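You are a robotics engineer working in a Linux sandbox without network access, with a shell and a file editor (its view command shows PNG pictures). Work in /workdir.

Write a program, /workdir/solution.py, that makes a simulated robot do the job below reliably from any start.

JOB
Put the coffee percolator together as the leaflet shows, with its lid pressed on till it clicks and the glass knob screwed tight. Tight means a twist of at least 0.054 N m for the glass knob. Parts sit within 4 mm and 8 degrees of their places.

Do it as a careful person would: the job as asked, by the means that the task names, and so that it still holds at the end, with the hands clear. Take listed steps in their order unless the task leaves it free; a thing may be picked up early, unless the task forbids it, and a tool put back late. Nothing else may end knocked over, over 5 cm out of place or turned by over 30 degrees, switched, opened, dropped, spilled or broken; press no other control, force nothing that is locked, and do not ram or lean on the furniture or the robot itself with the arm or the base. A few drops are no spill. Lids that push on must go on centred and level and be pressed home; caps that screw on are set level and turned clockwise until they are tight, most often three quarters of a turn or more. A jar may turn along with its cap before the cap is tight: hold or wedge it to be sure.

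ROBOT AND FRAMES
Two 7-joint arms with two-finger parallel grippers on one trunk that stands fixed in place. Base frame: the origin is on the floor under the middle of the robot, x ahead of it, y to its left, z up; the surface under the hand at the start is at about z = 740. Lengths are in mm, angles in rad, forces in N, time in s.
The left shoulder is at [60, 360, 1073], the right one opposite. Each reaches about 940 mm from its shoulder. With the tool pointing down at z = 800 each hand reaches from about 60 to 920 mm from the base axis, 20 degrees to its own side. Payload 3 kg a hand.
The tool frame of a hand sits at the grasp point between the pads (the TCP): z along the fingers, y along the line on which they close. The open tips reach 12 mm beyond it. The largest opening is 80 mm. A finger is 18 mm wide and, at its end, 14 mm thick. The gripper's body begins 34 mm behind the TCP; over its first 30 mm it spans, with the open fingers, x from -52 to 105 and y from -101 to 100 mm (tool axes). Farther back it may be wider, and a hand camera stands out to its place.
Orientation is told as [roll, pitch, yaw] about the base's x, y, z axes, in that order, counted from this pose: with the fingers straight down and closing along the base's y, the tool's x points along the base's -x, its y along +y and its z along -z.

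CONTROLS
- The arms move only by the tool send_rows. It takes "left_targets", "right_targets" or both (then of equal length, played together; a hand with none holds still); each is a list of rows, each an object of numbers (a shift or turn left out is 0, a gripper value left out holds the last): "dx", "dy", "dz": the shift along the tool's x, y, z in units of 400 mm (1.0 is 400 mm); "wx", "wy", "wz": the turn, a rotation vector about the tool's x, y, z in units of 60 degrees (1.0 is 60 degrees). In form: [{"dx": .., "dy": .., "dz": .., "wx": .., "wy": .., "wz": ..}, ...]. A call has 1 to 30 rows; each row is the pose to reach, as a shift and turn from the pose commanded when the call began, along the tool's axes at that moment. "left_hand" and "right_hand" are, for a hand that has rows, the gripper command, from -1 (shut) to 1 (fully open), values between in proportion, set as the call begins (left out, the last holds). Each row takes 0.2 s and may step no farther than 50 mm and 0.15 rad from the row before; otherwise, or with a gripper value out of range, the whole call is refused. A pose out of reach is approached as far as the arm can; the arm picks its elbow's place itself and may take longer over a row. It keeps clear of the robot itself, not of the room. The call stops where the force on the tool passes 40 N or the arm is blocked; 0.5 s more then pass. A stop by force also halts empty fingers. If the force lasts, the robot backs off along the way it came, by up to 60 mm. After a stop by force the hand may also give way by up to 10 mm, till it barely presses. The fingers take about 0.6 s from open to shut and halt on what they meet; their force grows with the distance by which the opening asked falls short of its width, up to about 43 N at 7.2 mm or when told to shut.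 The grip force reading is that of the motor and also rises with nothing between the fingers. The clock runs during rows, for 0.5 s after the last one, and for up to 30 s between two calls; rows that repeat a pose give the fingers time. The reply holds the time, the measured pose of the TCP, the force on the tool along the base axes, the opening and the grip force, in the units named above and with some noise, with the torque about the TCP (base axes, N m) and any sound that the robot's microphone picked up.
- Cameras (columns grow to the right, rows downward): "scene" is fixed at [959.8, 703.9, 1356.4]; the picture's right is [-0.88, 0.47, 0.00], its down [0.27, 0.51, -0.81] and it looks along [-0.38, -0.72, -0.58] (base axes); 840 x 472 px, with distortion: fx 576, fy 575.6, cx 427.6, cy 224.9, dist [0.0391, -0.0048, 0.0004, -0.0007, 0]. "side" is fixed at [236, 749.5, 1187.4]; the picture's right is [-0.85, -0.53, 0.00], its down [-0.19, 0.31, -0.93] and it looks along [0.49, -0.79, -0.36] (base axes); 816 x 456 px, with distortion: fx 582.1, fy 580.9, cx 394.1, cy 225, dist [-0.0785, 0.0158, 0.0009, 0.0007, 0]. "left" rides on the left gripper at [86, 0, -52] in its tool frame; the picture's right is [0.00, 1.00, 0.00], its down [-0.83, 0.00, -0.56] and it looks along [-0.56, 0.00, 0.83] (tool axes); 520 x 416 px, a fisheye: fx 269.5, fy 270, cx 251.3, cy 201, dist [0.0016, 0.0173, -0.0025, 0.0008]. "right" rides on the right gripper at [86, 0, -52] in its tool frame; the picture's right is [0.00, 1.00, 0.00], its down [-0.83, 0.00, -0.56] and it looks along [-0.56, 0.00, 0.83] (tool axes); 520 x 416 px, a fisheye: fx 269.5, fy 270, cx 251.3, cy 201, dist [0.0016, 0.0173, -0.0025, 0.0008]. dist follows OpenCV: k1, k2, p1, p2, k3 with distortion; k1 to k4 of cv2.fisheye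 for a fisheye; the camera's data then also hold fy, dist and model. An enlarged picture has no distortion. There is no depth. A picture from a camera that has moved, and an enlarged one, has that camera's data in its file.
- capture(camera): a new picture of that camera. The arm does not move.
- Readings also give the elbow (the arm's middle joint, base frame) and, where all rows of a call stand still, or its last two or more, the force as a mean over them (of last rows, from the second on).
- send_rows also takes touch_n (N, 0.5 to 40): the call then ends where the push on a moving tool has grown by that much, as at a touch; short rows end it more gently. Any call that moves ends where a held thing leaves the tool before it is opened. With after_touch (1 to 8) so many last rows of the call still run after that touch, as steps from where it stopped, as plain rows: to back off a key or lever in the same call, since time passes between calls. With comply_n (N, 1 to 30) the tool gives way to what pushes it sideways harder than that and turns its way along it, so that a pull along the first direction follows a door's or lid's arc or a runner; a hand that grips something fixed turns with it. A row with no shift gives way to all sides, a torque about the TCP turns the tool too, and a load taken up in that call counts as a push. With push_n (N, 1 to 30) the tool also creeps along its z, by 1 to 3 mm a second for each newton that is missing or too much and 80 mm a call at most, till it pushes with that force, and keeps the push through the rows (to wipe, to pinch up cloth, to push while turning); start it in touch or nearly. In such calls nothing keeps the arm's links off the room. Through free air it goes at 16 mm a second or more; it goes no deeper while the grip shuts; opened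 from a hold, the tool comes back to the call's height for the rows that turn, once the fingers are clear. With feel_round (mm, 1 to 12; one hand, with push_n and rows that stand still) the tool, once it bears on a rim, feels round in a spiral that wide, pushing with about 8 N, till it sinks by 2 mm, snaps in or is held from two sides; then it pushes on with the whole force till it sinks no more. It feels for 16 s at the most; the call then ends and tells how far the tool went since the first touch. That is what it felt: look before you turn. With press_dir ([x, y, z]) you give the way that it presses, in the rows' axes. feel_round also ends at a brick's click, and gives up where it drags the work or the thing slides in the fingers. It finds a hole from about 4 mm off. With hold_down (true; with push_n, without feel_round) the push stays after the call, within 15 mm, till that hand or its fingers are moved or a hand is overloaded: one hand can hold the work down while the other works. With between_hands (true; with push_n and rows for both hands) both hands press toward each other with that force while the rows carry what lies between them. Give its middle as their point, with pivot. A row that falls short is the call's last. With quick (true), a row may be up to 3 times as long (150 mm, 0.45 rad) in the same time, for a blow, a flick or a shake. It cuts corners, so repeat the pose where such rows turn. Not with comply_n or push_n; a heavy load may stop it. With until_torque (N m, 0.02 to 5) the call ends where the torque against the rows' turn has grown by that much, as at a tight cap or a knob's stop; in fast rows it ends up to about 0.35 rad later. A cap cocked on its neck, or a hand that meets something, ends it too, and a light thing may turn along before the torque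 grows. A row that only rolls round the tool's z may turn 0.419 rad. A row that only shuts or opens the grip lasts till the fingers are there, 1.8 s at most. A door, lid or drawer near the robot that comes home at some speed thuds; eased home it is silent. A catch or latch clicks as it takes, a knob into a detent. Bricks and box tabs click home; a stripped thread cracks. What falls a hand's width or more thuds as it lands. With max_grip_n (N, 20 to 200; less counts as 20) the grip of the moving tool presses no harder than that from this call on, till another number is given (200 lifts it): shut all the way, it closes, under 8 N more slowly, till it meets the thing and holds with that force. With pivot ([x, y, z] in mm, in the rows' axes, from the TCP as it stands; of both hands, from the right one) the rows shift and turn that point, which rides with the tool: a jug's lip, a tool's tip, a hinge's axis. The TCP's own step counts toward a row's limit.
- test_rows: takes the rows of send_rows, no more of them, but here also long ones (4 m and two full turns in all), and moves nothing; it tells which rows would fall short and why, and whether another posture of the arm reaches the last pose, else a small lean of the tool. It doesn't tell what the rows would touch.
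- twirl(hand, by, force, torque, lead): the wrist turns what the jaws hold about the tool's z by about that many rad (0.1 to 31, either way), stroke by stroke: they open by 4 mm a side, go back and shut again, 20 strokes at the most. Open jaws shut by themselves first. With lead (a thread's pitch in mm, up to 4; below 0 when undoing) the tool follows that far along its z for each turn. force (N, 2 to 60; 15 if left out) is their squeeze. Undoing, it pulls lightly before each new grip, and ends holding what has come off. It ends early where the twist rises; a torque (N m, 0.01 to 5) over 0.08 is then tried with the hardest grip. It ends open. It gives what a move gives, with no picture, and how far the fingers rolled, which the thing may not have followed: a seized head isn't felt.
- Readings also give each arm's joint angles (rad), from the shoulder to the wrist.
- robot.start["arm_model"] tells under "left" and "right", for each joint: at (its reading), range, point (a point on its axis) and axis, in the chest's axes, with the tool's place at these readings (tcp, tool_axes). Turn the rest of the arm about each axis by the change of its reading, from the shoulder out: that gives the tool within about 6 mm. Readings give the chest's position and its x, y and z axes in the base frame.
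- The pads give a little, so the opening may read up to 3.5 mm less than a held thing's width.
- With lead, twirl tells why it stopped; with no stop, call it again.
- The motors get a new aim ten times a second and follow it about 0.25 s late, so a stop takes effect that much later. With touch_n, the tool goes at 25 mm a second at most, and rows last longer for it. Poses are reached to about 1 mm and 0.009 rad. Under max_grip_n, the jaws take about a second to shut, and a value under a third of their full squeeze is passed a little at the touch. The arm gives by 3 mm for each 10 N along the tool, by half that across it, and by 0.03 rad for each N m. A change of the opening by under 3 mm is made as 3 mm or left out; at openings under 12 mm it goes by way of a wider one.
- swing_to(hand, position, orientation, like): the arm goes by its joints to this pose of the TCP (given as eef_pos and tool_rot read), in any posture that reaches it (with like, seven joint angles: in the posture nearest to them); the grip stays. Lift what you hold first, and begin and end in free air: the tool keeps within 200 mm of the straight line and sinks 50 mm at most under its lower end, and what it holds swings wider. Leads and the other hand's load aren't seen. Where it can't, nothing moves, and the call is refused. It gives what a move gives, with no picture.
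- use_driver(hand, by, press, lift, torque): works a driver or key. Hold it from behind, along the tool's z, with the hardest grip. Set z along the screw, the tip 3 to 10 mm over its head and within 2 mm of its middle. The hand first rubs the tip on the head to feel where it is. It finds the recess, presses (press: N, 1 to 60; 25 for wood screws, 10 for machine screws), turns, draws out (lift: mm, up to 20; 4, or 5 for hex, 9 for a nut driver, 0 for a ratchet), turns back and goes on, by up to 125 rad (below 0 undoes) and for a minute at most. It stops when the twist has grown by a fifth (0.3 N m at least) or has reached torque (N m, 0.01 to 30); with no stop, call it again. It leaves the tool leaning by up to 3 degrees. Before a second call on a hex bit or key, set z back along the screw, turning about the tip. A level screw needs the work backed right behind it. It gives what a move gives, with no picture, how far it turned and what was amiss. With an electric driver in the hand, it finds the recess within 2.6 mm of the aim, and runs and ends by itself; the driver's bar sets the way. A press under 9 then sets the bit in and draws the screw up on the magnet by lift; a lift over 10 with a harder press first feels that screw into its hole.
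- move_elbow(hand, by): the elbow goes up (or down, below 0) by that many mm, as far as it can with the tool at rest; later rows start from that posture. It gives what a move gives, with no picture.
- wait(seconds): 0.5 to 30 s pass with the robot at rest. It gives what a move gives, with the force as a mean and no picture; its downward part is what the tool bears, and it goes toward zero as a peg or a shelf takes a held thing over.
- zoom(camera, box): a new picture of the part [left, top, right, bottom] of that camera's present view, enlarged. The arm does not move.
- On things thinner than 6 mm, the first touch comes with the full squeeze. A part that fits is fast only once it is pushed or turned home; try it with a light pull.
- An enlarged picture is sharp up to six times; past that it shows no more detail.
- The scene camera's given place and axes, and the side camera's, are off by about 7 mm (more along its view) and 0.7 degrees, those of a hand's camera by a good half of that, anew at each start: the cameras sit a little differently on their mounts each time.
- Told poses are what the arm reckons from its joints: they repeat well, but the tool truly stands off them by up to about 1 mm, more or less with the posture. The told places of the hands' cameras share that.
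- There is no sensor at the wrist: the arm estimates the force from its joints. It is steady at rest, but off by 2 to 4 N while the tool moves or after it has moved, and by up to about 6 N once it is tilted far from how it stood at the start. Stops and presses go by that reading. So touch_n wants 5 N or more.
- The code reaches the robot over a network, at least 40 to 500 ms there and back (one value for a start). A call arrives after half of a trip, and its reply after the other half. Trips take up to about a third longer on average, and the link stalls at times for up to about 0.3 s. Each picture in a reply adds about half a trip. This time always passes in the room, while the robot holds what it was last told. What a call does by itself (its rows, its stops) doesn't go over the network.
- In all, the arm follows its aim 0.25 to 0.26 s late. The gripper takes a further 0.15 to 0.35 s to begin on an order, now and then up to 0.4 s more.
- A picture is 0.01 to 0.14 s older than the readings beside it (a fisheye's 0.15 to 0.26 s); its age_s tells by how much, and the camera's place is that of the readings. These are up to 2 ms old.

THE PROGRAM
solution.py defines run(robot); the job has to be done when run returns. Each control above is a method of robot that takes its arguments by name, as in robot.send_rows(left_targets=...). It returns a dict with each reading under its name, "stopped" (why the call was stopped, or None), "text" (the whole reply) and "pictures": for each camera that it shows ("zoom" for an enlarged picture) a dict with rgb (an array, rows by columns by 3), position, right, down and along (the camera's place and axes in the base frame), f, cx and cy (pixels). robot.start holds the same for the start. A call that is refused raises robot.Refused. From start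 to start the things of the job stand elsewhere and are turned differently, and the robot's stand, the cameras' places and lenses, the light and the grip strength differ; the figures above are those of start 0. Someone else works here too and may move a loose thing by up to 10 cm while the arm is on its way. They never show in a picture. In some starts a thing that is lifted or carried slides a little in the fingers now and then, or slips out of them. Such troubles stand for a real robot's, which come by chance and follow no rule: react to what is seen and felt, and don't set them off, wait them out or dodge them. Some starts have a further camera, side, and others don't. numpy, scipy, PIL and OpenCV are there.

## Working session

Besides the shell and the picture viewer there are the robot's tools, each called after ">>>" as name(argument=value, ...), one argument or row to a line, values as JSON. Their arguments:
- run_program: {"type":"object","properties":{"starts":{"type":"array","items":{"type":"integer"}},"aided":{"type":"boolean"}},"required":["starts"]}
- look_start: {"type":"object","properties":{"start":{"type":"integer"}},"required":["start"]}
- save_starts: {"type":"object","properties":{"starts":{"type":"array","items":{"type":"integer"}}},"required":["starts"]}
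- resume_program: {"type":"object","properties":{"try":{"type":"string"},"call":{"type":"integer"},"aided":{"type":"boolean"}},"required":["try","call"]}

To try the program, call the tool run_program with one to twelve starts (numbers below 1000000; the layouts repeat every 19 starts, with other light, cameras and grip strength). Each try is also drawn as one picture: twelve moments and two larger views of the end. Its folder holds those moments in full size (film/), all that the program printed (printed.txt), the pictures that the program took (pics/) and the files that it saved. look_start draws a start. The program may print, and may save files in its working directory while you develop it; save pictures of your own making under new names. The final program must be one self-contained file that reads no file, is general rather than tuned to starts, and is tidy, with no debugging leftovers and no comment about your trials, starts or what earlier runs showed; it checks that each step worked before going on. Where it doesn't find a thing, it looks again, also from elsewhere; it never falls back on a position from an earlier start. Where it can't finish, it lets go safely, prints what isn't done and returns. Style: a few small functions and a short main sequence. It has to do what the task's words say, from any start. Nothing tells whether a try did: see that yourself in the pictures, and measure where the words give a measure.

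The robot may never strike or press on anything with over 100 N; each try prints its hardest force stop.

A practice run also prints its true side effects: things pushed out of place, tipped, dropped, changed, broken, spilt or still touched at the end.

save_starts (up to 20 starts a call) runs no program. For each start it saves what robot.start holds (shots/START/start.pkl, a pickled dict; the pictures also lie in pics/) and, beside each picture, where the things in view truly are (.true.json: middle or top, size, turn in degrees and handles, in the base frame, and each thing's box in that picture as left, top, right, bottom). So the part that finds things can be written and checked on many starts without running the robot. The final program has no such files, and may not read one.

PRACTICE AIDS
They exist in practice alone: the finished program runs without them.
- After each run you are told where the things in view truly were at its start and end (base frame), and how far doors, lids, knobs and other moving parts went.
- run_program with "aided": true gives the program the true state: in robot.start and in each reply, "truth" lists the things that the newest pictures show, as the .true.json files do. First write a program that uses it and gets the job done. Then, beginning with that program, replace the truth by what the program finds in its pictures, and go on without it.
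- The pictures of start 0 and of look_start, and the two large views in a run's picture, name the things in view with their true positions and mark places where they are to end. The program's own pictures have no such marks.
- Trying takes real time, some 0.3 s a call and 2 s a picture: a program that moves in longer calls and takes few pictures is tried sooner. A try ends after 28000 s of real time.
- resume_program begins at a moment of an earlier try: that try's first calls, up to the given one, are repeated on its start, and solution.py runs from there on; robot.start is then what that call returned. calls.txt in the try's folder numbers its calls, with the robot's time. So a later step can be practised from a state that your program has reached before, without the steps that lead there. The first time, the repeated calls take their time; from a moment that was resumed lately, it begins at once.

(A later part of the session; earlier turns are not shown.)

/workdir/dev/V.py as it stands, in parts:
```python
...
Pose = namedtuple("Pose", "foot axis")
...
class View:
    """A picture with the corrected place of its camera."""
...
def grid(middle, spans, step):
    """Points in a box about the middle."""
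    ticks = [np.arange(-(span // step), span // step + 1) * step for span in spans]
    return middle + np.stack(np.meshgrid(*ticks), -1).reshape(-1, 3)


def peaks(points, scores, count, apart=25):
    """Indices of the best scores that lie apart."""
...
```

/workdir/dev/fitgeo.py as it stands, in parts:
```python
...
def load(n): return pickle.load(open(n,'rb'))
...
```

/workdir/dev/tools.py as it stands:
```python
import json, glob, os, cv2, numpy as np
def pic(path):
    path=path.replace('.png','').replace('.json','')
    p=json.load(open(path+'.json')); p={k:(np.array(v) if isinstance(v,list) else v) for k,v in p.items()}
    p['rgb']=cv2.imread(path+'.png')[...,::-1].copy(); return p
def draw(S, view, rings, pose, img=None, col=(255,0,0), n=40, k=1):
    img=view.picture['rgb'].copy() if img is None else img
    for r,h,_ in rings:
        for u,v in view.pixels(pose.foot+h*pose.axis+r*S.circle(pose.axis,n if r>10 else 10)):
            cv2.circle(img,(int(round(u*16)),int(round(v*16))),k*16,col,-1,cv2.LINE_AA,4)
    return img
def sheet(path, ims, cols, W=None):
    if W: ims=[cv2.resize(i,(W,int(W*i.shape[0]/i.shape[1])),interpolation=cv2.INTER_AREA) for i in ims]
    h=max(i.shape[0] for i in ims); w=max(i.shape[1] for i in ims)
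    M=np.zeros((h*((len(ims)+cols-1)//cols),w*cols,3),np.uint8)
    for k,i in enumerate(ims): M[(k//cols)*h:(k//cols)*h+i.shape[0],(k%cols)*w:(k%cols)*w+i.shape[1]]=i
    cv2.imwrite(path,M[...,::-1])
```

>>> run_program(
  starts=[19,20,22,23],
  aided=true,
)

```text
start 19: the program ran to its end; ended at 251 s after 149 calls; force stops 0; side effects: perc lid was dropped, not set down; picture: runs/014_start19/film.png
truly, at the start (base frame, mm): percolator pot middle [632.0, 116.0, 807.0], turned 159.0 degrees; pump stem middle [636.0, 327.0, 810.0], turned -91.0 degrees; coffee basket middle [760.0, 324.0, 767.0], turned -91.0 degrees; spreader plate middle [630.0, -161.0, 751.0], turned -95.0 degrees; percolator lid middle [756.0, -207.0, 760.0], turned -95.0 degrees; glass knob middle [630.0, -259.0, 761.0], turned -95.0 degrees; lid tray middle [695.0, -202.0, 745.0], turned -95.0 degrees; pump tray middle [698.0, 325.0, 745.0], turned -91.0 degrees
truly, at the end (base frame, mm): percolator pot middle [632.0, 116.0, 807.0], turned 159.0 degrees; pump stem middle [637.0, 328.0, 810.0], turned -92.0 degrees; coffee basket middle [760.0, 323.0, 767.0], turned -91.0 degrees; spreader plate middle [613.0, -186.0, 751.0], turned -93.0 degrees; percolator lid middle [757.0, -207.0, 760.0], turned -90.0 degrees; glass knob middle [751.0, -278.0, 758.0], turned -111.0 degrees; lid tray middle [695.0, -202.0, 745.0], turned -95.0 degrees; percolator leaflet middle [968.0, 4.0, 873.0], turned -95.0 degrees; pump tray middle [698.0, 325.0, 745.0], turned -91.0 degrees
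DROP basket 95 moved [1. 0.] c [761.0, 324.0, 767.0] tilt 0 yaw -91.0 [744.0, 790.0] 
DROP basket 123 moved [-1.  0.] c [760.0, 324.0, 767.0] tilt 0 yaw -91.0 [744.0, 790.0] 
DROP basket 118 moved [0. 0.] c [760.0, 324.0, 767.0] tilt 0 yaw -91.0 [744.0, 790.0] 
DROP basket 118 moved [ 0. -1.] c [760.0, 323.0, 767.0] tilt 0 yaw -91.0 [744.0, 790.0] 
DROP stem 93 moved [ 2. -1.] c [638.0, 326.0, 810.0] tilt 0 yaw -91.0 [744.0, 877.0] 
DROP stem 132 moved [-1.  1.] c [637.0, 327.0, 810.0] tilt 0 yaw -91.0 [744.0, 877.0] 
DROP stem 131 moved [-1.  0.] c [636.0, 327.0, 810.0] tilt 0 yaw -92.0 [744.0, 877.0] 
DROP stem 97 moved [1. 1.] c [637.0, 328.0, 810.0] tilt 0 yaw -92.0 [744.0, 877.0] 
DROP knob 134 moved [121. -19.] c [751.0, -278.0, 758.0] tilt 90 yaw -111.0 [738.0, 777.0] 
DROP plate 98 moved [0. 0.] c [630.0, -161.0, 751.0] tilt 0 yaw -91.0 [744.0, 759.0] 
DROP plate 124 moved [0. 0.] c [630.0, -161.0, 751.0] tilt 0 yaw -91.0 [744.0, 759.0] 
missed plate
DROP lid 146 moved [0. 0.] c [756.0, -207.0, 760.0] tilt 0 yaw -89.0 [744.0, 776.0] 
DROP lid 143 moved [0. 0.] c [756.0, -207.0, 760.0] tilt 0 yaw -90.0 [744.0, 776.0] 
DROP lid 121 moved [1. 0.] c [757.0, -207.0, 760.0] tilt 0 yaw -90.0 [744.0, 776.0] 
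DROP lid 130 moved [0. 0.] c [757.0, -207.0, 760.0] tilt 0 yaw -90.0 [744.0, 776.0]

start 20: the program ran to its end; ended at 301 s after 170 calls; force stops 0; side effects: perc lid was dropped, not set down; picture: runs/014_start20/film.png
truly, at the start (base frame, mm): percolator pot middle [700.0, -47.0, 807.0], turned 160.0 degrees; pump stem middle [584.0, 206.0, 810.0], turned -88.0 degrees; coffee basket middle [708.0, 210.0, 767.0], turned -88.0 degrees; spreader plate middle [579.0, -286.0, 751.0], turned -88.0 degrees; percolator lid middle [710.0, -316.0, 760.0], turned -88.0 degrees; glass knob middle [622.0, -393.0, 761.0], turned 128.0 degrees; pump tray middle [646.0, 208.0, 745.0], turned -88.0 degrees; lid tray middle [648.0, -318.0, 745.0], turned -88.0 degrees
truly, at the end (base frame, mm): percolator pot middle [700.0, -47.0, 807.0], turned 160.0 degrees; pump stem middle [584.0, 205.0, 810.0], turned -88.0 degrees; coffee basket middle [709.0, 206.0, 767.0], turned -89.0 degrees; spreader plate middle [578.0, -288.0, 751.0], turned -89.0 degrees; percolator lid middle [710.0, -317.0, 760.0], turned -90.0 degrees; glass knob middle [617.0, -367.0, 758.0], turned -175.0 degrees; lid tray middle [648.0, -318.0, 745.0], turned -88.0 degrees; percolator leaflet middle [932.0, -78.0, 873.0], turned -89.0 degrees; pump tray middle [646.0, 208.0, 745.0], turned -88.0 degrees
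DROP basket 105 moved [ 1. -2.] c [709.0, 208.0, 767.0] tilt 0 yaw -89.0 [744.0, 790.0] 
DROP basket 105 moved [ 1. -1.] c [710.0, 207.0, 767.0] tilt 0 yaw -89.0 [744.0, 790.0] 
DROP basket 146 moved [-1.  0.] c [709.0, 207.0, 767.0] tilt 0 yaw -89.0 [744.0, 790.0] 
DROP basket 117 moved [ 0. -1.] c [709.0, 206.0, 767.0] tilt 0 yaw -89.0 [744.0, 790.0] 
DROP stem 145 moved [1. 0.] c [585.0, 206.0, 810.0] tilt 0 yaw -88.0 [744.0, 877.0] 
DROP stem 96 moved [-1. -1.] c [584.0, 205.0, 810.0] tilt 0 yaw -88.0 [744.0, 877.0] 
DROP stem 106 moved [1. 0.] c [585.0, 205.0, 810.0] tilt 0 yaw -88.0 [744.0, 877.0] 
DROP stem 101 moved [-1.  0.] c [584.0, 205.0, 810.0] tilt 0 yaw -88.0 [744.0, 877.0] 
DROP knob 122 moved [ 0. -1.] c [622.0, -394.0, 761.0] tilt 0 yaw 128.0 [744.0, 778.0] 
DROP knob 132 moved [-5. 27.] c [617.0, -367.0, 758.0] tilt 90 yaw -175.0 [738.0, 777.0] 
DROP plate 147 moved [-1. -1.] c [578.0, -287.0, 751.0] tilt 0 yaw -88.0 [744.0, 759.0] 
DROP plate 111 moved [0. 0.] c [578.0, -287.0, 751.0] tilt 0 yaw -89.0 [744.0, 759.0] 
DROP plate 119 moved [0. 0.] c [578.0, -287.0, 751.0] tilt 0 yaw -89.0 [744.0, 759.0] 
DROP plate 109 moved [ 0. -1.] c [578.0, -288.0, 751.0] tilt 0 yaw -89.0 [744.0, 759.0] 
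DROP lid 95 moved [0. 0.] c [710.0, -316.0, 760.0] tilt 0 yaw -90.0 [744.0, 776.0] 
SLIP lid stopped in row 4 (right hand): the held thing left the tool; the commanded pose 
DROP lid 95 moved [0. 0.] c [710.0, -316.0, 760.0] tilt 0 yaw -90.0 [744.0, 776.0] 
DROP lid 133 moved [0. 0.] c [710.0, -316.0, 760.0] tilt 0 yaw -90.0 [744.0, 776.0] 
DROP lid 111 moved [ 0. -1.] c [710.0, -317.0, 760.0] tilt 0 yaw -90.0 [744.0, 776.0]

start 22: the program ran to its end; ended at 264 s after 140 calls; force stops 0; side effects: perc lid was dropped, not set down; picture: runs/014_start22/film.png
truly, at the start (base frame, mm): percolator pot middle [630.0, 134.0, 807.0], turned -140.0 degrees; pump stem middle [636.0, 388.0, 810.0], turned -76.0 degrees; coffee basket middle [757.0, 419.0, 767.0], turned -76.0 degrees; spreader plate middle [621.0, -119.0, 751.0], turned -85.0 degrees; percolator lid middle [753.0, -141.0, 760.0], turned -85.0 degrees; glass knob middle [629.0, -294.0, 757.0], turned 31.0 degrees; lid tray middle [692.0, -147.0, 745.0], turned -85.0 degrees; pump tray middle [696.0, 403.0, 745.0], turned -76.0 degrees
truly, at the end (base frame, mm): percolator pot middle [630.0, 134.0, 807.0], turned -140.0 degrees; pump stem middle [634.0, 386.0, 810.0], turned -75.0 degrees; coffee basket middle [760.0, 389.0, 767.0], turned -75.0 degrees; spreader plate middle [621.0, -119.0, 751.0], turned -88.0 degrees; percolator lid middle [754.0, -142.0, 760.0], turned -91.0 degrees; glass knob middle [588.0, -294.0, 754.0], turned -136.0 degrees; lid tray middle [692.0, -147.0, 745.0], turned -85.0 degrees; percolator leaflet middle [980.0, 84.0, 873.0], turned -91.0 degrees; pump tray middle [696.0, 403.0, 745.0], turned -76.0 degrees
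missed basket
DROP stem 124 moved [0. 0.] c [636.0, 388.0, 810.0] tilt 0 yaw -75.0 [744.0, 877.0] 
DROP stem 91 moved [-1. -1.] c [635.0, 387.0, 810.0] tilt 0 yaw -75.0 [744.0, 877.0] 
DROP stem 96 moved [2. 0.] c [637.0, 387.0, 810.0] tilt 0 yaw -75.0 [744.0, 877.0] 
DROP stem 135 moved [-3. -1.] c [634.0, 386.0, 810.0] tilt 0 yaw -75.0 [744.0, 877.0] 
DROP knob 141 moved [0. 0.] c [629.0, -294.0, 757.0] tilt 0 yaw 31.0 [740.0, 774.0] 
DROP knob 124 moved [-41.   0.] c [588.0, -294.0, 754.0] tilt 90 yaw -136.0 [734.0, 773.0] 
DROP plate 124 moved [1. 0.] c [622.0, -119.0, 751.0] tilt 0 yaw -87.0 [744.0, 759.0] 
DROP plate 126 moved [-1.  0.] c [621.0, -119.0, 751.0] tilt 0 yaw -87.0 [744.0, 759.0] 
DROP plate 113 moved [0. 0.] c [621.0, -119.0, 751.0] tilt 0 yaw -88.0 [744.0, 759.0] 
DROP plate 117 moved [0. 0.] c [621.0, -119.0, 751.0] tilt 0 yaw -88.0 [744.0, 759.0] 
DROP lid 135 moved [1. 0.] c [754.0, -141.0, 760.0] tilt 0 yaw -85.0 [744.0, 776.0] 
DROP lid 138 moved [0. 0.] c [754.0, -141.0, 760.0] tilt 0 yaw -85.0 [744.0, 776.0] 
DROP lid 100 moved [-1. -1.] c [753.0, -142.0, 760.0] tilt 0 yaw -91.0 [744.0, 776.0] 
DROP lid 90 moved [1. 0.] c [754.0, -142.0, 760.0] tilt 0 yaw -91.0 [744.0, 776.0]

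start 23: the program ran to its end; ended at 332 s after 182 calls; force stops 0; side effects: none; picture: runs/014_start23/film.png
truly, at the start (base frame, mm): percolator pot middle [683.0, 116.0, 807.0], turned 107.0 degrees; pump stem middle [584.0, 399.0, 810.0], turned -98.0 degrees; coffee basket middle [707.0, 382.0, 767.0], turned -98.0 degrees; spreader plate middle [582.0, -113.0, 751.0], turned -91.0 degrees; percolator lid middle [711.0, -151.0, 760.0], turned -91.0 degrees; glass knob middle [536.0, -206.0, 761.0], turned -108.0 degrees; lid tray middle [649.0, -149.0, 745.0], turned -91.0 degrees; pump tray middle [645.0, 390.0, 745.0], turned -98.0 degrees; percolator leaflet middle [936.0, 61.0, 873.0], turned -90.0 degrees
truly, at the end (base frame, mm): percolator pot middle [683.0, 116.0, 807.0], turned 107.0 degrees; pump stem middle [585.0, 401.0, 810.0], turned -101.0 degrees; coffee basket middle [707.0, 382.0, 767.0], turned -91.0 degrees; spreader plate middle [583.0, -111.0, 751.0], turned -91.0 degrees; percolator lid middle [712.0, -151.0, 760.0], turned -91.0 degrees; glass knob middle [536.0, -206.0, 761.0], turned -110.0 degrees; lid tray middle [649.0, -150.0, 745.0], turned -91.0 degrees; pump tray middle [646.0, 390.0, 745.0], turned -98.0 degrees; percolator leaflet middle [936.0, 61.0, 873.0], turned -90.0 degrees
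DROP basket 141 moved [-1.  0.] c [706.0, 382.0, 767.0] tilt 0 yaw -91.0 [744.0, 790.0] 
DROP basket 148 moved [0. 0.] c [706.0, 382.0, 767.0] tilt 0 yaw -91.0 [744.0, 790.0] 
DROP basket 135 moved [0. 0.] c [706.0, 382.0, 767.0] tilt 0 yaw -91.0 [744.0, 790.0] 
DROP basket 129 moved [1. 0.] c [707.0, 382.0, 767.0] tilt 0 yaw -91.0 [744.0, 790.0] 
DROP stem 129 moved [2. 0.] c [586.0, 399.0, 810.0] tilt 0 yaw -99.0 [744.0, 877.0] 
DROP stem 137 moved [-3.  2.] c [583.0, 401.0, 810.0] tilt 0 yaw -99.0 [744.0, 877.0] 
DROP stem 136 moved [0. 0.] c [583.0, 401.0, 810.0] tilt 0 yaw -100.0 [744.0, 877.0] 
DROP stem 95 moved [2. 0.] c [585.0, 401.0, 810.0] tilt 0 yaw -101.0 [744.0, 877.0] 
DROP knob 111 moved [0. 0.] c [536.0, -206.0, 761.0] tilt 0 yaw -109.0 [744.0, 778.0] 
DROP knob 126 moved [0. 0.] c [536.0, -206.0, 761.0] tilt 0 yaw -109.0 [744.0, 778.0] 
DROP knob 95 moved [0. 0.] c [536.0, -206.0, 761.0] tilt 0 yaw -110.0 [744.0, 778.0] 
DROP knob 90 moved [0. 0.] c [536.0, -206.0, 761.0] tilt 0 yaw -110.0 [744.0, 778.0] 
DROP plate 141 moved [1. 1.] c [583.0, -112.0, 751.0] tilt 0 yaw -91.0 [744.0, 759.0] 
DROP plate 112 moved [-1.  1.] c [582.0, -111.0, 751.0] tilt 0 yaw -91.0 [744.0, 759.0] 
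DROP plate 108 moved [0. 0.] c [582.0, -111.0, 751.0] tilt 0 yaw -91.0 [744.0, 759.0] 
DROP plate 149 moved [1. 1.] c [583.0, -110.0, 751.0] tilt 0 yaw -91.0 [744.0, 759.0] 
DROP lid 129 moved [1. 0.] c [712.0, -151.0, 760.0] tilt 0 yaw -91.0 [744.0, 776.0] 
DROP lid 98 moved [-1.  0.] c [711.0, -151.0, 760.0] tilt 0 yaw -91.0 [744.0, 776.0] 
DROP lid 96 moved [0. 0.] c [711.0, -151.0, 760.0] tilt 0 yaw -91.0 [744.0, 776.0] 
DROP lid 111 moved [1. 0.] c [712.0, -151.0, 760.0] tilt 0 yaw -91.0 [744.0, 776.0]
```

```bash
cd /workdir; cat dev/vis.py dev/vis2.py > dev/V.py; cat > dev/t_k1.py <<'EOF'
import sys; sys.path.insert(0,'dev')
import V as S, numpy as np, pickle, cv2
from tools import *
m=np.array([-1.8,-0.5,7.6, .28,.61,.15])
R=[(10.5,0,0),(14.2,8,0),(15,24,0),(12,30.5,0),(5,34,0)]
ims=[]
for n,foot in ((160,[630.8,-259.6,744]),(162,[630.8,-259.6,744]),(166,[630.8,-259.8,744]),(170,[640.4,113.4,914.3])):
    v=S.View(pic(f'runs/011_start0/pics/{n}_zoom'),m)
    ims.append(draw(S,v,R,S.Pose(np.array(foot),S.UP),n=40))
for s in (19,20,22):
    for name,t,p in pickle.load(open(f'runs/014_start{s}/fallen.pkl','rb')):
        ims.append(p['rgb'])
        print(s,name,t)
sheet('dev/a.png',ims[:12],4,420)
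EOF
python3 dev/t_k1.py
```

```text
19 knob {'name': 'glass knob', 'centre': [751.0, -278.0, 758.0], 'size': [30.0, 30.0, 34.0], 'yaw': -111.0, 'tilt': 90, 'foot_top_z': [738.0, 777.0]}
19 knob {'name': 'glass knob', 'centre': [751.0, -278.0, 758.0], 'size': [30.0, 30.0, 34.0], 'yaw': -111.0, 'tilt': 90, 'foot_top_z': [738.0, 777.0]}
19 knob {'name': 'glass knob', 'centre': [751.0, -278.0, 758.0], 'size': [30.0, 30.0, 34.0], 'yaw': -111.0, 'tilt': 90, 'foot_top_z': [738.0, 777.0]}
20 knob {'name': 'glass knob', 'centre': [617.0, -367.0, 758.0], 'size': [30.0, 30.0, 34.0], 'yaw': -175.0, 'tilt': 90, 'foot_top_z': [738.0, 777.0]}
20 knob {'name': 'glass knob', 'centre': [617.0, -367.0, 758.0], 'size': [30.0, 30.0, 34.0], 'yaw': -175.0, 'tilt': 90, 'foot_top_z': [738.0, 777.0]}
20 knob {'name': 'glass knob', 'centre': [617.0, -367.0, 758.0], 'size': [30.0, 30.0, 34.0], 'yaw': -175.0, 'tilt': 90, 'foot_top_z': [738.0, 777.0]}
22 knob {'name': 'glass knob', 'centre': [588.0, -294.0, 754.0], 'size': [30.0, 30.0, 34.0], 'yaw': -136.0, 'tilt': 90, 'foot_top_z': [734.0, 773.0]}
22 knob {'name': 'glass knob', 'centre': [588.0, -294.0, 754.0], 'size': [30.0, 30.0, 34.0], 'yaw': -136.0, 'tilt': 90, 'foot_top_z': [734.0, 773.0]}
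22 knob {'name': 'glass knob', 'centre': [588.0, -294.0, 754.0], 'size': [30.0, 30.0, 34.0], 'yaw': -136.0, 'tilt': 90, 'foot_top_z': [734.0, 773.0]}
```

View /workdir/dev/a.png

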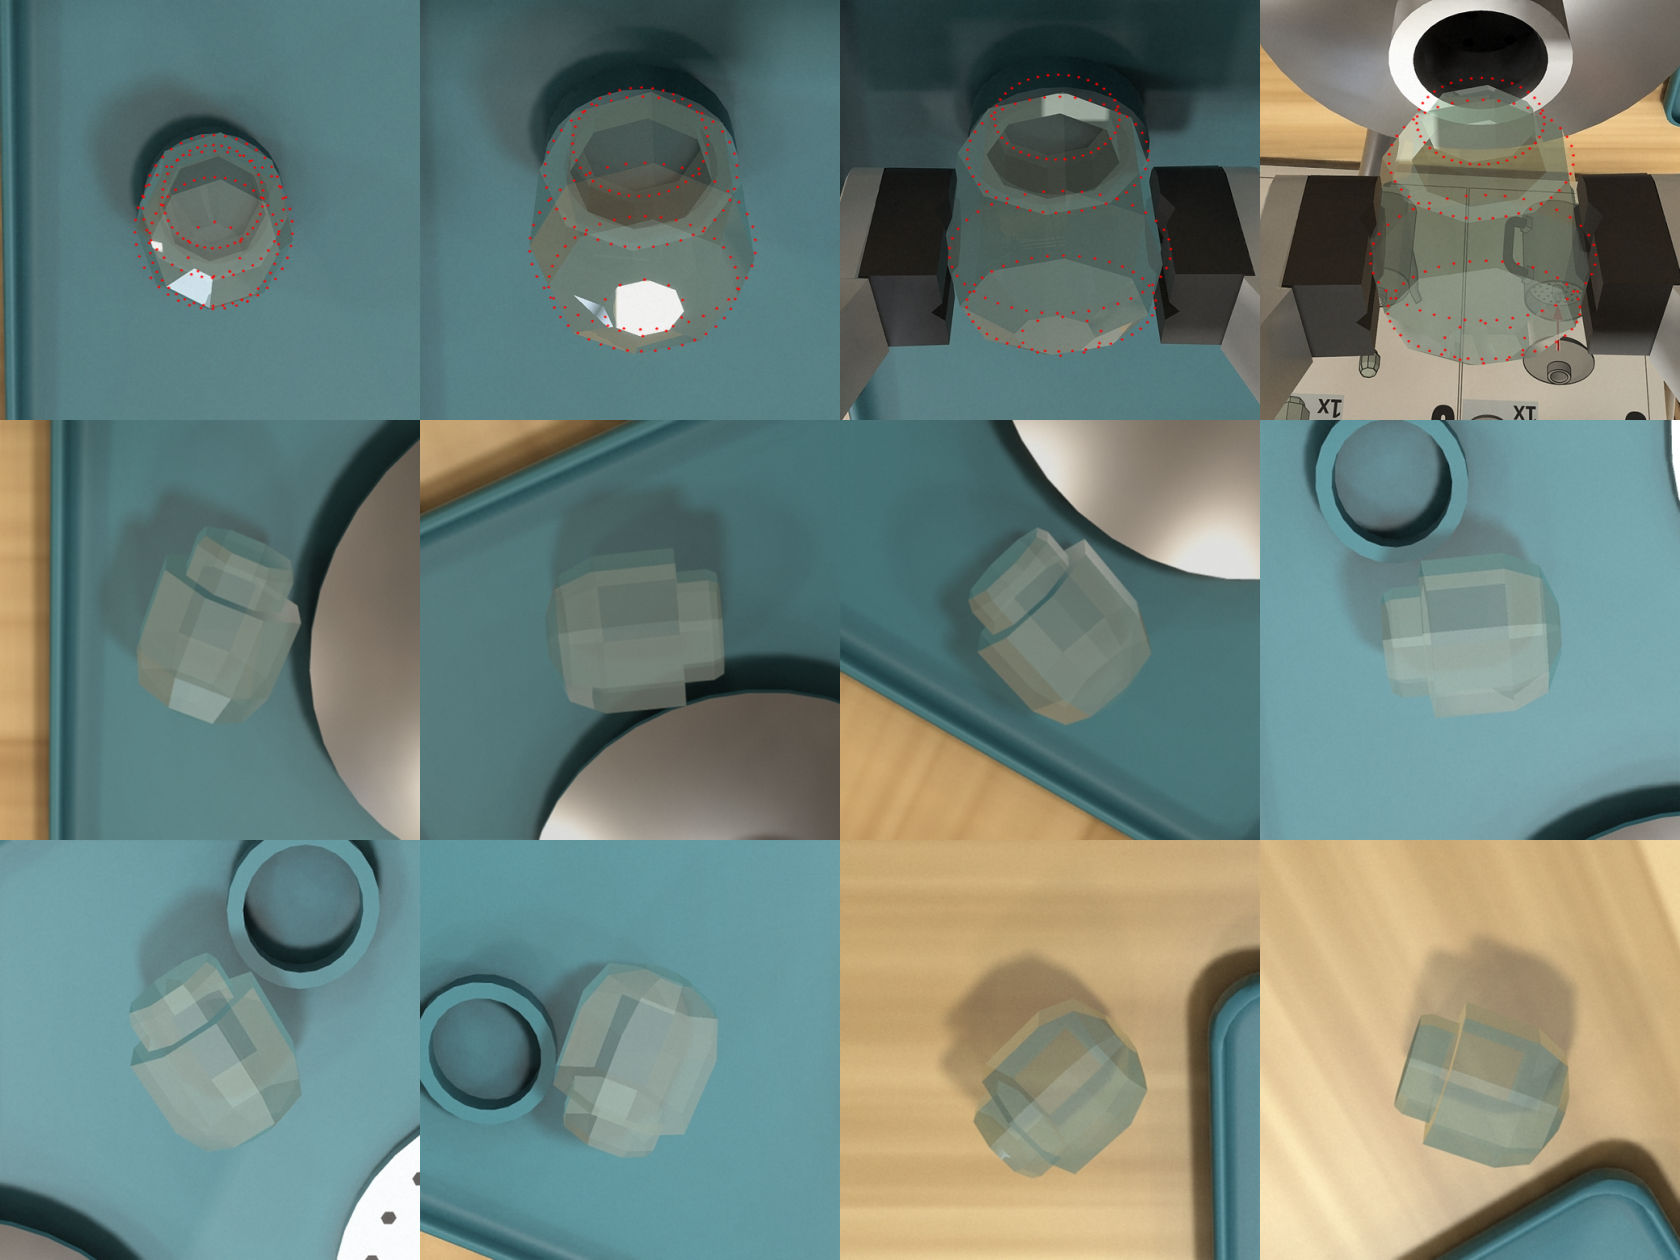

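>>> save_starts(
  starts=[38,39,40,41,42,43,44,45,46,47,48,49,50,51,52,53,54,55,56],
)

```text
shots/38: start.pkl, pics/000_scene.true.json, pics/000_right.true.json, pics/000_left.true.json, pics/000_side.true.json
shots/39: start.pkl, pics/000_scene.true.json, pics/000_right.true.json, pics/000_left.true.json, pics/000_side.true.json
shots/40: start.pkl, pics/000_scene.true.json, pics/000_right.true.json, pics/000_left.true.json, pics/000_side.true.json
shots/41: start.pkl, pics/000_scene.true.json, pics/000_right.true.json, pics/000_left.true.json, pics/000_side.true.json
shots/42: start.pkl, pics/000_scene.true.json, pics/000_right.true.json, pics/000_left.true.json, pics/000_side.true.json
shots/43: start.pkl, pics/000_scene.true.json, pics/000_right.true.json, pics/000_left.true.json, pics/000_side.true.json
shots/44: start.pkl, pics/000_scene.true.json, pics/000_right.true.json, pics/000_left.true.json, pics/000_side.true.json
shots/45: start.pkl, pics/000_scene.true.json, pics/000_right.true.json, pics/000_left.true.json, pics/000_side.true.json
shots/46: start.pkl, pics/000_scene.true.json, pics/000_right.true.json, pics/000_left.true.json, pics/000_side.true.json
shots/47: start.pkl, pics/000_scene.true.json, pics/000_right.true.json, pics/000_left.true.json, pics/000_side.true.json
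shots/48: start.pkl, pics/000_scene.true.json, pics/000_right.true.json, pics/000_left.true.json, pics/000_side.true.json
shots/49: start.pkl, pics/000_scene.true.json, pics/000_right.true.json, pics/000_left.true.json, pics/000_side.true.json
shots/50: start.pkl, pics/000_scene.true.json, pics/000_right.true.json, pics/000_left.true.json, pics/000_side.true.json
shots/51: start.pkl, pics/000_scene.true.json, pics/000_right.true.json, pics/000_left.true.json, pics/000_side.true.json
shots/52: start.pkl, pics/000_scene.true.json, pics/000_right.true.json, pics/000_left.true.json, pics/000_side.true.json
shots/53: start.pkl, pics/000_scene.true.json, pics/000_right.true.json, pics/000_left.true.json, pics/000_side.true.json
shots/54: start.pkl, pics/000_scene.true.json, pics/000_right.true.json, pics/000_left.true.json, pics/000_side.true.json
shots/55: start.pkl, pics/000_scene.true.json, pics/000_right.true.json, pics/000_left.true.json, pics/000_side.true.json
shots/56: start.pkl, pics/000_scene.true.json, pics/000_right.true.json, pics/000_left.true.json, pics/000_side.true.json
```

```bash
cd /workdir; mkdir -p src; cat > src/a_see.py <<'EOF'
"""Puts the coffee percolator together: stem, basket, plate, lid and glass knob, guided by the hand cameras."""
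from collections import namedtuple

import cv2
import numpy as np
from scipy.optimize import least_squares
from scipy.spatial.transform import Rotation

UP = np.array([0.0, 0.0, 1.0])
TABLE = 740.0
DOWN = np.diag([-1.0, 1.0, -1.0])
CAMERA_AT = np.array([86.0, 0.0, -52.0])
CAMERA_AXES = np.array([[0, 1, 0], [-0.826, 0, -0.5635], [-0.5635, 0, 0.826]]).T

# All parts are round. A ring is (radius, height, +1 or -1 if it is brighter outside or inside, else 0) and a flank
# is (radius, from height, to height). The fingers hold a part at the height grip, where it is width thick.
# In the pot its foot is seat above the table. Fallen over, it rests at lying: (height of its foot, slope).
Part = namedtuple("Part", "name height rings flanks grip width seat lying", defaults=[(), 0, 0, 0, None])
Pose = namedtuple("Pose", "foot axis")
POT = Part("pot", 135, [(48, 135, 0), (50.05, 135, 0)])
STEM = Part("pump stem", 133, [(42, 1.5, 0), (7.8, 61, 0), (3, 133, -1), (1.8, 133, 1)], [(4, 68, 110)],
            grip=121, width=8, seat=4, lying=(40.5, -0.28))
BASKET = Part("basket", 46, [(42.9, 46, 0), (41.05, 46, 0), (7.5, 46, 0), (4.55, 46, 1)], grip=43, width=13.4, seat=66)
PLATE = Part("spreader plate", 15, [(43.93, 3, 0), (4.55, 15, 1)], grip=16.5, width=14.1, seat=112)
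LID = Part("lid", 32, [(51.9, 10, 0), (17.03, 32, 0), (12.38, 32, 1)], grip=34, width=30.9, seat=127.5)
KNOB = Part("glass knob", 34, [(9.7, 0, 0), (13.8, 8, 0), (14.3, 24, 0), (11.5, 30.5, 0)], [(9.7, 0, 7), (14, 8, 24)],
            grip=25, width=28.5, seat=155, lying=(14.2, 0))
CLOSED_POT = Part("pot", 159, [(radius, height + 127, sign) for radius, height, sign in LID.rings])


def unit(v):
    return v / (np.linalg.norm(v, axis=-1, keepdims=True) + 1e-12)


def heading(angle):
    return np.stack([np.cos(angle), np.sin(angle), 0 * angle], -1)


def tool_axes(yaw=0.0, pitch=0.0, roll=0.0):
    return Rotation.from_euler("xyz", [roll, pitch, yaw]).as_matrix() @ DOWN


def circle(axis, count):
    """Unit vectors all round an axis, or round each of many."""
    first = unit(np.cross([0.0123, 1.0, 0.0], axis))[..., None, :]
    second = np.cross(np.asarray(axis)[..., None, :], first)
    turn = np.linspace(0, 2 * np.pi, count, endpoint=False)[:, None]
    return first * np.cos(turn) + second * np.sin(turn)


class View:
    """A picture with the corrected place of its camera."""

    def __init__(self, picture, mount=np.zeros(6)):
        self.picture = picture
        told = np.column_stack([picture[k] for k in ("right", "down", "along")])
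        self.origin = picture["position"] + told @ mount[:3]
        self.axes = told @ Rotation.from_rotvec(mount[3:] / 100).as_matrix()
        self.centre = np.array([picture["cx"], picture["cy"]])
        self.focal = np.array([picture["f"], picture.get("fy", picture["f"])])

    def pixels(self, points):
        q = (points - self.origin) @ self.axes
        if self.picture.get("model") != "fisheye":
            return q[..., :2] / np.maximum(q[..., 2:], 1) * self.focal + self.centre
        off = np.hypot(q[..., :1], q[..., 1:2]) + 1e-9
        angle = np.arctan2(off, q[..., 2:])
        angle = angle * np.polyval([*self.picture["dist"][3::-1], 1], angle ** 2)
        return q[..., :2] / off * angle * self.focal + self.centre

    def rays(self, pixels):
        return np.c_[(pixels - self.centre) / self.focal, np.ones(len(pixels))] @ self.axes.T

    def scale(self, point):
        """Pixels to a millimetre."""
        return self.focal[0] / np.linalg.norm(point - self.origin)

    def smooth(self, blur):
        return cv2.GaussianBlur(self.picture["rgb"].astype(np.float32), (0, 0), blur)

    def grain(self, blur):
        """Edge directions as complex numbers of doubled angle, about 1 long on any clear edge."""
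        image = self.smooth(blur)
        grain = ((cv2.Sobel(image, -1, 1, 0) + 1j * cv2.Sobel(image, -1, 0, 1)) ** 2).sum(2) * (blur / 8) ** 2
        return grain / (np.abs(grain) + 60)


def sample(image, pixels, outside=0):
    u, v = np.moveaxis(np.clip(pixels + 1.5, 0, np.array(image.shape[::-1]) + 1).astype(int), -1, 0)
    return np.pad(image, 1, constant_values=outside)[v, u]


def agreement(view, grain, part, feet, axes):
    """For many poses at once: how well the picture's edges follow the part's outline (1 at best)."""
    feet, spine = feet[:, None], axes[..., None, :]
    aside = unit(np.cross(spine, feet - view.origin))
    curves = [feet + height * spine + radius * circle(axes, 12 + int(radius / 2)) for radius, height, _ in part.rings]
    curves += [feet + np.linspace(low, high, 6)[:, None] * spine + side * radius * aside
               for radius, low, high in part.flanks for side in (-1, 1)]
    scores, weights = [], []
    for pixels in map(view.pixels, curves):
        along = np.gradient(pixels @ [1, -1j], axis=1) + 1e-9
        scores.append(-(sample(grain, pixels) * (along / np.abs(along)) ** 2).real.mean(1))
        weights.append(np.abs(along).sum(1) ** 0.5)
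    return np.average(scores, 0, weights)


def glassiness(view, middles):
    """For many places at once: how much greyer a knob-sized spot is than the wood or tray all round it."""
    image = view.smooth(2.5 * view.scale(middles.mean(0))) + 8
    tint = np.log(image[..., 2] / image[..., 0])
    colour = np.abs(tint - np.percentile(sample(tint, view.pixels(middles), 1), 15) - 0.45)
    around = circle(unit(middles - view.origin), 12)
    inner, outer = (sample(colour, view.pixels(middles[:, None] + r * around), np.nan) for r in (8, 23))
    return np.nan_to_num(np.percentile(outer, 20, 1) - np.percentile(inner, 80, 1), nan=-1)
EOF
cat > dev/t_k2.py <<'EOF'
import sys; sys.path.insert(0,'dev'); sys.path.insert(0,'src')
import a_see as S, V, numpy as np, pickle, cv2, json, glob, time
np.set_printoptions(precision=2, suppress=True, linewidth=160)
for s in list(range(19))+list(range(38,57)):
    st=pickle.load(open(f'shots/{s}/start.pkl','rb'))
    T={}
    for f in glob.glob(f'shots/{s}/pics/*.true.json'):
        for t in json.load(open(f))['things']: T[t['name'].split()[-1]]=t
    v=S.View(st['pictures']['right'])
    P=V.grid(np.array([640,0,760.]),(260,520,0),3)
    t=time.time(); sc=S.glassiness(v,P); t=time.time()-t
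    k=np.array(T['knob']['centre']); d=np.linalg.norm(P[:,:2]-k[:2],axis=1)
    pk=V.peaks(P,sc,4)
    vis=v.pixels(k)
    print(s,k,vis.round(),'knob',sc[d<14].max().round(2),'others',[(P[i,:2].astype(int).tolist(),sc[i].round(2).item()) for i in pk if d[i]>20][:3], round(t,1))
EOF
sleep 5; ls shots | wc -l; python3 dev/t_k2.py
```

```text
38
0 [ 630. -259.  761.] [164.  75.] knob 0.36 others [([754, 198], 0.09000000357627869), ([712, 153], 0.09000000357627869), ([571, 162], 0.07999999821186066)] 0.3
1 [ 622. -393.  761.] [184.  99.] knob 0.2 others [([571, 177], 0.15000000596046448), ([664, -27], 0.09000000357627869), ([616, 186], 0.09000000357627869)] 0.2
2 [ 500. -307.  757.] [200.  56.] knob 0.19 others [([706, 39], 0.10000000149011612), ([757, 129], 0.07000000029802322), ([796, 384], 0.05999999865889549)] 0.2
3 [ 629. -294.  757.] [128. 141.] knob 0.25 others [([598, 111], 0.20999999344348907), ([631, 156], 0.15000000596046448), ([676, 495], 0.10000000149011612)] 0.2
4 [ 536. -206.  761.] [189. 103.] knob 0.27 others [([709, 267], 0.20999999344348907), ([559, 384], 0.10000000149011612), ([601, 468], 0.07999999821186066)] 0.1
5 [ 417. -203.  757.] [264. -17.] knob -1.0 others [([742, 360], 0.07000000029802322), ([571, -102], 0.07000000029802322), ([571, 39], 0.05999999865889549)] 0.2
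6 [ 535. -174.  761.] [178. 178.] knob 0.28 others [([634, 492], 0.14000000059604645), ([748, 258], 0.05999999865889549), ([898, -411], 0.05999999865889549)] 0.2
7 [ 578. -218.  757.] [265. 119.] knob 0.22 others [([676, 294], 0.10999999940395355), ([769, 207], 0.09000000357627869), ([781, 300], 0.07999999821186066)] 0.2
8 [ 603. -398.  761.] [147. 158.] knob 0.16 others [([616, 378], 0.09000000357627869), ([559, 267], 0.07000000029802322), ([454, 192], 0.05000000074505806)] 0.2
9 [ 537. -285.  757.] [213.  80.] knob 0.32 others [([610, 273], 0.10999999940395355), ([724, 30], 0.09000000357627869), ([811, 99], 0.09000000357627869)] 0.2
10 [ 569. -298.  761.] [156. 129.] knob 0.18 others [([559, 342], 0.07999999821186066), ([451, 309], 0.05999999865889549), ([622, 180], 0.05999999865889549)] 0.2
11 [ 596. -331.  758.] [205.  69.] knob 0.3 others [([766, 66], 0.20000000298023224), ([739, 39], 0.1599999964237213), ([721, -6], 0.10999999940395355)] 0.2
12 [ 616. -184.  761.] [186. 140.] knob 0.24 others [([679, 168], 0.25), ([640, 129], 0.18000000715255737), ([562, 429], 0.09000000357627869)] 0.2
13 [ 537. -287.  761.] [157.  69.] knob 0.29 others [([520, 147], 0.11999999731779099), ([730, 156], 0.09000000357627869), ([775, -474], 0.05000000074505806)] 0.2
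14 [ 606. -362.  761.] [191. 109.] knob 0.19 others [([610, 252], 0.10999999940395355), ([796, 60], 0.10000000149011612), ([733, -6], 0.10000000149011612)] 0.2
15 [ 520. -238.  758.] [162.  -8.] knob -1.0 others [([724, 147], 0.07999999821186066), ([745, 459], 0.05000000074505806), ([631, 285], 0.05000000074505806)] 0.2
16 [ 464. -286.  757.] [232.  10.] knob 0.11 others [([706, -84], 0.10999999940395355), ([634, 141], 0.05999999865889549), ([586, -96], 0.05999999865889549)] 0.2
17 [ 530. -253.  761.] [137. 180.] knob 0.23 others [([634, 513], 0.12999999523162842), ([649, 114], 0.07999999821186066), ([562, 426], 0.07999999821186066)] 0.2
18 [ 411. -319.  757.] [225.  -8.] knob -1.0 others [([577, 12], 0.07000000029802322), ([604, 294], 0.05999999865889549), ([772, 21], 0.05000000074505806)] 0.2
38 [ 630. -259.  761.] [224. 149.] knob 0.23 others [([562, 228], 0.15000000596046448), ([784, 186], 0.11999999731779099), ([610, 309], 0.07000000029802322)] 0.2
39 [ 622. -393.  761.] [160. 110.] knob 0.22 others [([652, -24], 0.11999999731779099), ([550, 192], 0.05999999865889549), ([697, 36], 0.05000000074505806)] 0.2
40 [ 500. -307.  757.] [155.  -0.] knob -1.0 others [([715, 39], 0.11999999731779099), ([775, 120], 0.10999999940395355), ([739, 111], 0.07999999821186066)] 0.2
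41 [ 629. -294.  757.] [119. 125.] knob 0.27 others [([619, 180], 0.1899999976158142), ([598, 108], 0.1599999964237213), ([595, 153], 0.14000000059604645)] 0.2
42 [ 536. -206.  761.] [184.  70.] knob 0.25 others [([709, 294], 0.11999999731779099), ([721, -120], 0.09000000357627869), ([625, 186], 0.07000000029802322)] 0.2
43 [ 417. -203.  757.] [291.  -8.] knob -1.0 others [([556, 309], 0.05999999865889549), ([592, 102], 0.03999999910593033), ([580, -105], 0.03999999910593033)] 0.2
44 [ 535. -174.  761.] [206.  19.] knob 0.24 others [([697, 132], 0.17000000178813934), ([562, 384], 0.07999999821186066), ([736, 411], 0.05000000074505806)] 0.2
45 [ 578. -218.  757.] [188. 131.] knob 0.26 others [([649, 321], 0.07999999821186066), ([727, 144], 0.07999999821186066), ([448, 420], 0.07000000029802322)] 0.2
46 [ 603. -398.  761.] [140. 122.] knob 0.18 others [([628, 132], 0.05000000074505806), ([760, 18], 0.029999999329447746), ([700, 156], 0.029999999329447746)] 0.2
47 [ 537. -285.  757.] [166.  96.] knob 0.34 others [([673, 375], 0.10000000149011612), ([817, 75], 0.05999999865889549), ([613, 291], 0.05000000074505806)] 0.2
48 [ 569. -298.  761.] [183.  42.] knob 0.24 others [([664, 66], 0.09000000357627869), ([814, -219], 0.05999999865889549), ([775, 54], 0.029999999329447746)] 0.2
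49 [ 596. -331.  758.] [223.  86.] knob 0.33 others [([775, 66], 0.15000000596046448), ([745, 36], 0.11999999731779099), ([700, 342], 0.10000000149011612)] 0.2
50 [ 616. -184.  761.] [237. 131.] knob 0.18 others [([634, 120], 0.18000000715255737), ([682, 207], 0.17000000178813934), ([655, 180], 0.10000000149011612)] 0.2
51 [ 537. -287.  761.] [129. 106.] knob 0.22 others [([559, 324], 0.12999999523162842), ([757, 138], 0.10999999940395355), ([532, 135], 0.09000000357627869)] 0.2
52 [ 606. -362.  761.] [161. 188.] knob 0.18 others [([670, 336], 0.1899999976158142), ([748, -6], 0.12999999523162842), ([772, 126], 0.10999999940395355)] 0.2
53 [ 520. -238.  758.] [131. 177.] knob 0.34 others [([709, 327], 0.2199999988079071), ([625, 507], 0.12999999523162842), ([556, 420], 0.05999999865889549)] 0.2
54 [ 464. -286.  757.] [166. -30.] knob -1.0 others [([730, -3], 0.18000000715255737), ([604, 288], 0.10000000149011612), ([559, 276], 0.10000000149011612)] 0.2
55 [ 531. -253.  761.] [177.  74.] knob 0.23 others [([631, 129], 0.12999999523162842), ([697, 180], 0.10000000149011612), ([679, -183], 0.03999999910593033)] 0.2
56 [ 411. -319.  757.] [235.  -7.] knob -1.0 others [([580, 6], 0.09000000357627869), ([646, 87], 0.07000000029802322), ([772, 15], 0.07000000029802322)] 0.2
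```

```bash
cd /workdir; cat >> src/a_see.py <<'EOF'


def grid(middle, span, step):
    """Level points within span of the middle, in x and in y."""
    ticks = np.arange(-(span // step), span // step + 1) * step
    return middle + np.stack(np.meshgrid(ticks, ticks, [0]), -1).reshape(-1, 3)


def peaks(points, scores, count):
    """The best scoring points that lie apart."""
    for _ in range(count):
        best = points[scores.argmax()]
        scores = np.where(np.linalg.norm(points - best, axis=1) < 30, -np.inf, scores)
        yield best


def postures(part):
    """How a part can rest with its middle over the origin: standing, then fallen every way."""
    ways = heading(np.arange(0, 2 * np.pi, 0.14)) if part.lying else []
    return [Pose(0 * UP, UP)] + [Pose(part.lying[0] * UP - part.height / 2 * way, unit(way + part.lying[1] * UP))
                                 for way in ways]


def likelihood(view, part, places, poses, blur):
    grain = view.grain(max(1.2, blur * view.scale(places.mean(0))))
    return np.array([agreement(view, grain, part, places + pose.foot, pose.axis) for pose in poses])


def polish(view, part, pose, shift, lean):
    """Search about a pose, coarse to fine, within shift (mm, by axis) and lean (rad). Gives pose and agreement."""
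    random = np.random.default_rng(0)
    spread = np.r_[shift, lean, lean]
    best = np.zeros((1, 5))

    def poses(x):
        axes = unit(pose.axis + x[:, 3:] @ circle(pose.axis, 4)[:2])
        return pose.foot + x[:, :3] + part.grip * (pose.axis - axes), axes

    for share, blur in ((1, 1.6), (0.25, 0.9), (0.08, 0.5), (0.03, 0.5 if part is KNOB else 0.3)):
        tries = best[random.integers(len(best), size=4000)] + random.uniform(-1, 1, (4000, 5)) * spread * share
        tries = np.clip(np.r_[best, tries], -spread, spread)
        scores = agreement(view, view.grain(max(1, blur * view.scale(pose.foot))), part, *poses(tries))
        best = tries[np.argsort(-scores)[:12]]
    return Pose(*(x[0] for x in poses(best))), scores.max()
EOF
cat > dev/t_k3.py <<'EOF'
import sys; sys.path.insert(0,'dev'); sys.path.insert(0,'src')
import a_see as S, numpy as np, pickle, cv2, json, glob, time
from tools import *
np.set_printoptions(precision=2, suppress=True, linewidth=160)
data=[]
for s in (19,20,22):
    for name,t,p in pickle.load(open(f'runs/014_start{s}/fallen.pkl','rb')): data.append((s,np.array(t['centre']),p))
for f in sorted(glob.glob('runs/004_start*/knob?.pkl'))[:99]:
    p=pickle.load(open(f,'rb'))
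    if isinstance(p,(tuple,list)): p=[x for x in p if isinstance(x,dict)][0]
    s=int(f.split('start')[1][0]); data.append((s,np.array({2:[500,-307,757.],4:[536,-206,761.]}[s]),p))
data.append((0,np.array([630,-259,761.]),pic('runs/011_start0/pics/160_zoom')))
ims=[]
for s,c,p in data:
    v=S.View(p); t=time.time()
    places=S.grid(np.r_[c[:2]+[3,-4],742],12,1.0); ps=S.postures(S.KNOB)
    L=S.likelihood(v,S.KNOB,places,ps,0.9)
    res=[]
    for sl in (slice(0,1),slice(1,None)):
        i,j=np.unravel_index(L[sl].argmax(),L[sl].shape); q=ps[sl][i]
        pose,sc=S.polish(v,S.KNOB,S.Pose(places[j]+q.foot,q.axis),(3,3,8),0.15)
        res.append((sc,L[sl].max(),pose))
    best=max(res,key=lambda r:r[0])[2]
    print(s,c,'up %.2f %.2f lie %.2f %.2f'%(res[0][1],res[0][0],res[1][1],res[1][0]),best.foot+17*best.axis,best.axis,'dist',np.linalg.norm(v.origin-c).round(),'elev',S.unit(v.origin-c)[2].round(2),'glass',S.glassiness(v,np.array([best.foot+17*best.axis]*2)).round(2)[0],round(time.time()-t,1))
    ims.append(draw(S,v,S.KNOB.rings,best))
sheet('dev/a.png',ims,6,280)
EOF
python3 dev/t_k3.py
```

```text
19 [ 751. -278.  758.] up 0.24 0.26 lie 0.31 0.40 [ 746.46 -276.9   762.67] [ 0.94 -0.35 -0.01] dist 246.0 elev 0.95 glass -0.31 0.9
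19 [ 751. -278.  758.] up 0.20 0.19 lie 0.32 0.38 [ 750.1  -277.97  751.98] [ 0.94 -0.34 -0.01] dist 246.0 elev 0.95 glass -0.33 0.8
19 [ 751. -278.  758.] up 0.26 0.25 lie 0.35 0.36 [ 750.55 -272.95  763.57] [ 0.92 -0.4   0.02] dist 246.0 elev 0.95 glass -0.4 0.8
20 [ 617. -367.  758.] up 0.21 0.22 lie 0.27 0.31 [ 616.78 -366.04  757.38] [-0.05  1.   -0.06] dist 246.0 elev 0.95 glass -0.26 0.8
20 [ 617. -367.  758.] up 0.16 0.17 lie 0.29 0.41 [ 615.94 -369.72  763.99] [-0.1   1.    0.02] dist 246.0 elev 0.95 glass -0.28 0.8
20 [ 617. -367.  758.] up 0.21 0.23 lie 0.32 0.38 [ 615.66 -362.29  763.86] [-0.12  0.99  0.  ] dist 246.0 elev 0.95 glass -0.37 0.8
22 [ 588. -294.  754.] up 0.30 0.32 lie 0.31 0.38 [ 594.36 -290.33  751.04] [-0.71  0.69  0.15] dist 250.0 elev 0.95 glass 0.22 0.9
22 [ 588. -294.  754.] up 0.25 0.26 lie 0.28 0.36 [ 586.21 -291.55  763.5 ] [-0.71  0.7   0.05] dist 250.0 elev 0.95 glass 0.16 0.8
22 [ 588. -294.  754.] up 0.36 0.31 lie 0.36 0.44 [ 591.6  -296.14  757.23] [-0.68  0.73  0.  ] dist 249.0 elev 0.95 glass 0.39 0.8
2 [ 500. -307.  757.] up 0.56 0.47 lie 0.32 0.31 [ 491.61 -306.81  759.05] [0.01 0.   1.  ] dist 270.0 elev 0.83 glass 0.12 0.8
2 [ 500. -307.  757.] up 0.52 0.51 lie 0.40 0.39 [ 493.79 -315.99  763.1 ] [-0.03 -0.11  0.99] dist 270.0 elev 0.82 glass 0.12 0.8
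2 [ 500. -307.  757.] up 0.55 0.49 lie 0.22 0.21 [ 497.25 -311.55  757.18] [-0.02 -0.02  1.  ] dist 271.0 elev 0.99 glass 0.26 0.8
2 [ 500. -307.  757.] up 0.55 0.49 lie 0.22 0.20 [ 494.24 -306.88  758.82] [-0.   -0.04  1.  ] dist 270.0 elev 0.99 glass 0.25 0.8
2 [ 500. -307.  757.] up 0.51 0.46 lie 0.19 0.21 [ 496.81 -302.35  754.07] [-0.01  0.05  1.  ] dist 270.0 elev 0.99 glass 0.28 0.8
2 [ 500. -307.  757.] up 0.49 0.46 lie 0.31 0.29 [ 495.34 -299.89  758.53] [-0.01 -0.03  1.  ] dist 271.0 elev 0.82 glass 0.14 0.8
4 [ 536. -206.  761.] up 0.40 0.39 lie 0.31 0.27 [ 532.97 -207.16  763.99] [0.01 0.02 1.  ] dist 271.0 elev 0.82 glass -0.34 0.9
4 [ 536. -206.  761.] up 0.45 0.45 lie 0.36 0.34 [ 534.07 -209.03  764.2 ] [0.01 0.01 1.  ] dist 270.0 elev 0.83 glass -0.33 1.0
4 [ 536. -206.  761.] up 0.46 0.42 lie 0.25 0.25 [ 536.29 -207.31  759.56] [-0.04 -0.03  1.  ] dist 270.0 elev 0.99 glass -0.28 0.8
4 [ 536. -206.  761.] up 0.46 0.44 lie 0.22 0.21 [ 534.95 -207.36  762.88] [-0.03  0.01  1.  ] dist 270.0 elev 0.99 glass -0.3 0.8
4 [ 536. -206.  761.] up 0.44 0.41 lie 0.21 0.18 [ 535.55 -207.13  759.28] [-0.05  0.06  1.  ] dist 270.0 elev 0.99 glass -0.33 0.8
4 [ 536. -206.  761.] up 0.43 0.39 lie 0.29 0.25 [ 534.36 -205.11  763.69] [ 0. -0.  1.] dist 271.0 elev 0.83 glass -0.42 0.8
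0 [ 630. -259.  761.] up 0.40 0.42 lie 0.27 0.23 [ 624.58 -261.91  756.62] [-0.1  -0.12  0.99] dist 242.0 elev 0.96 glass -0.32 0.8
```

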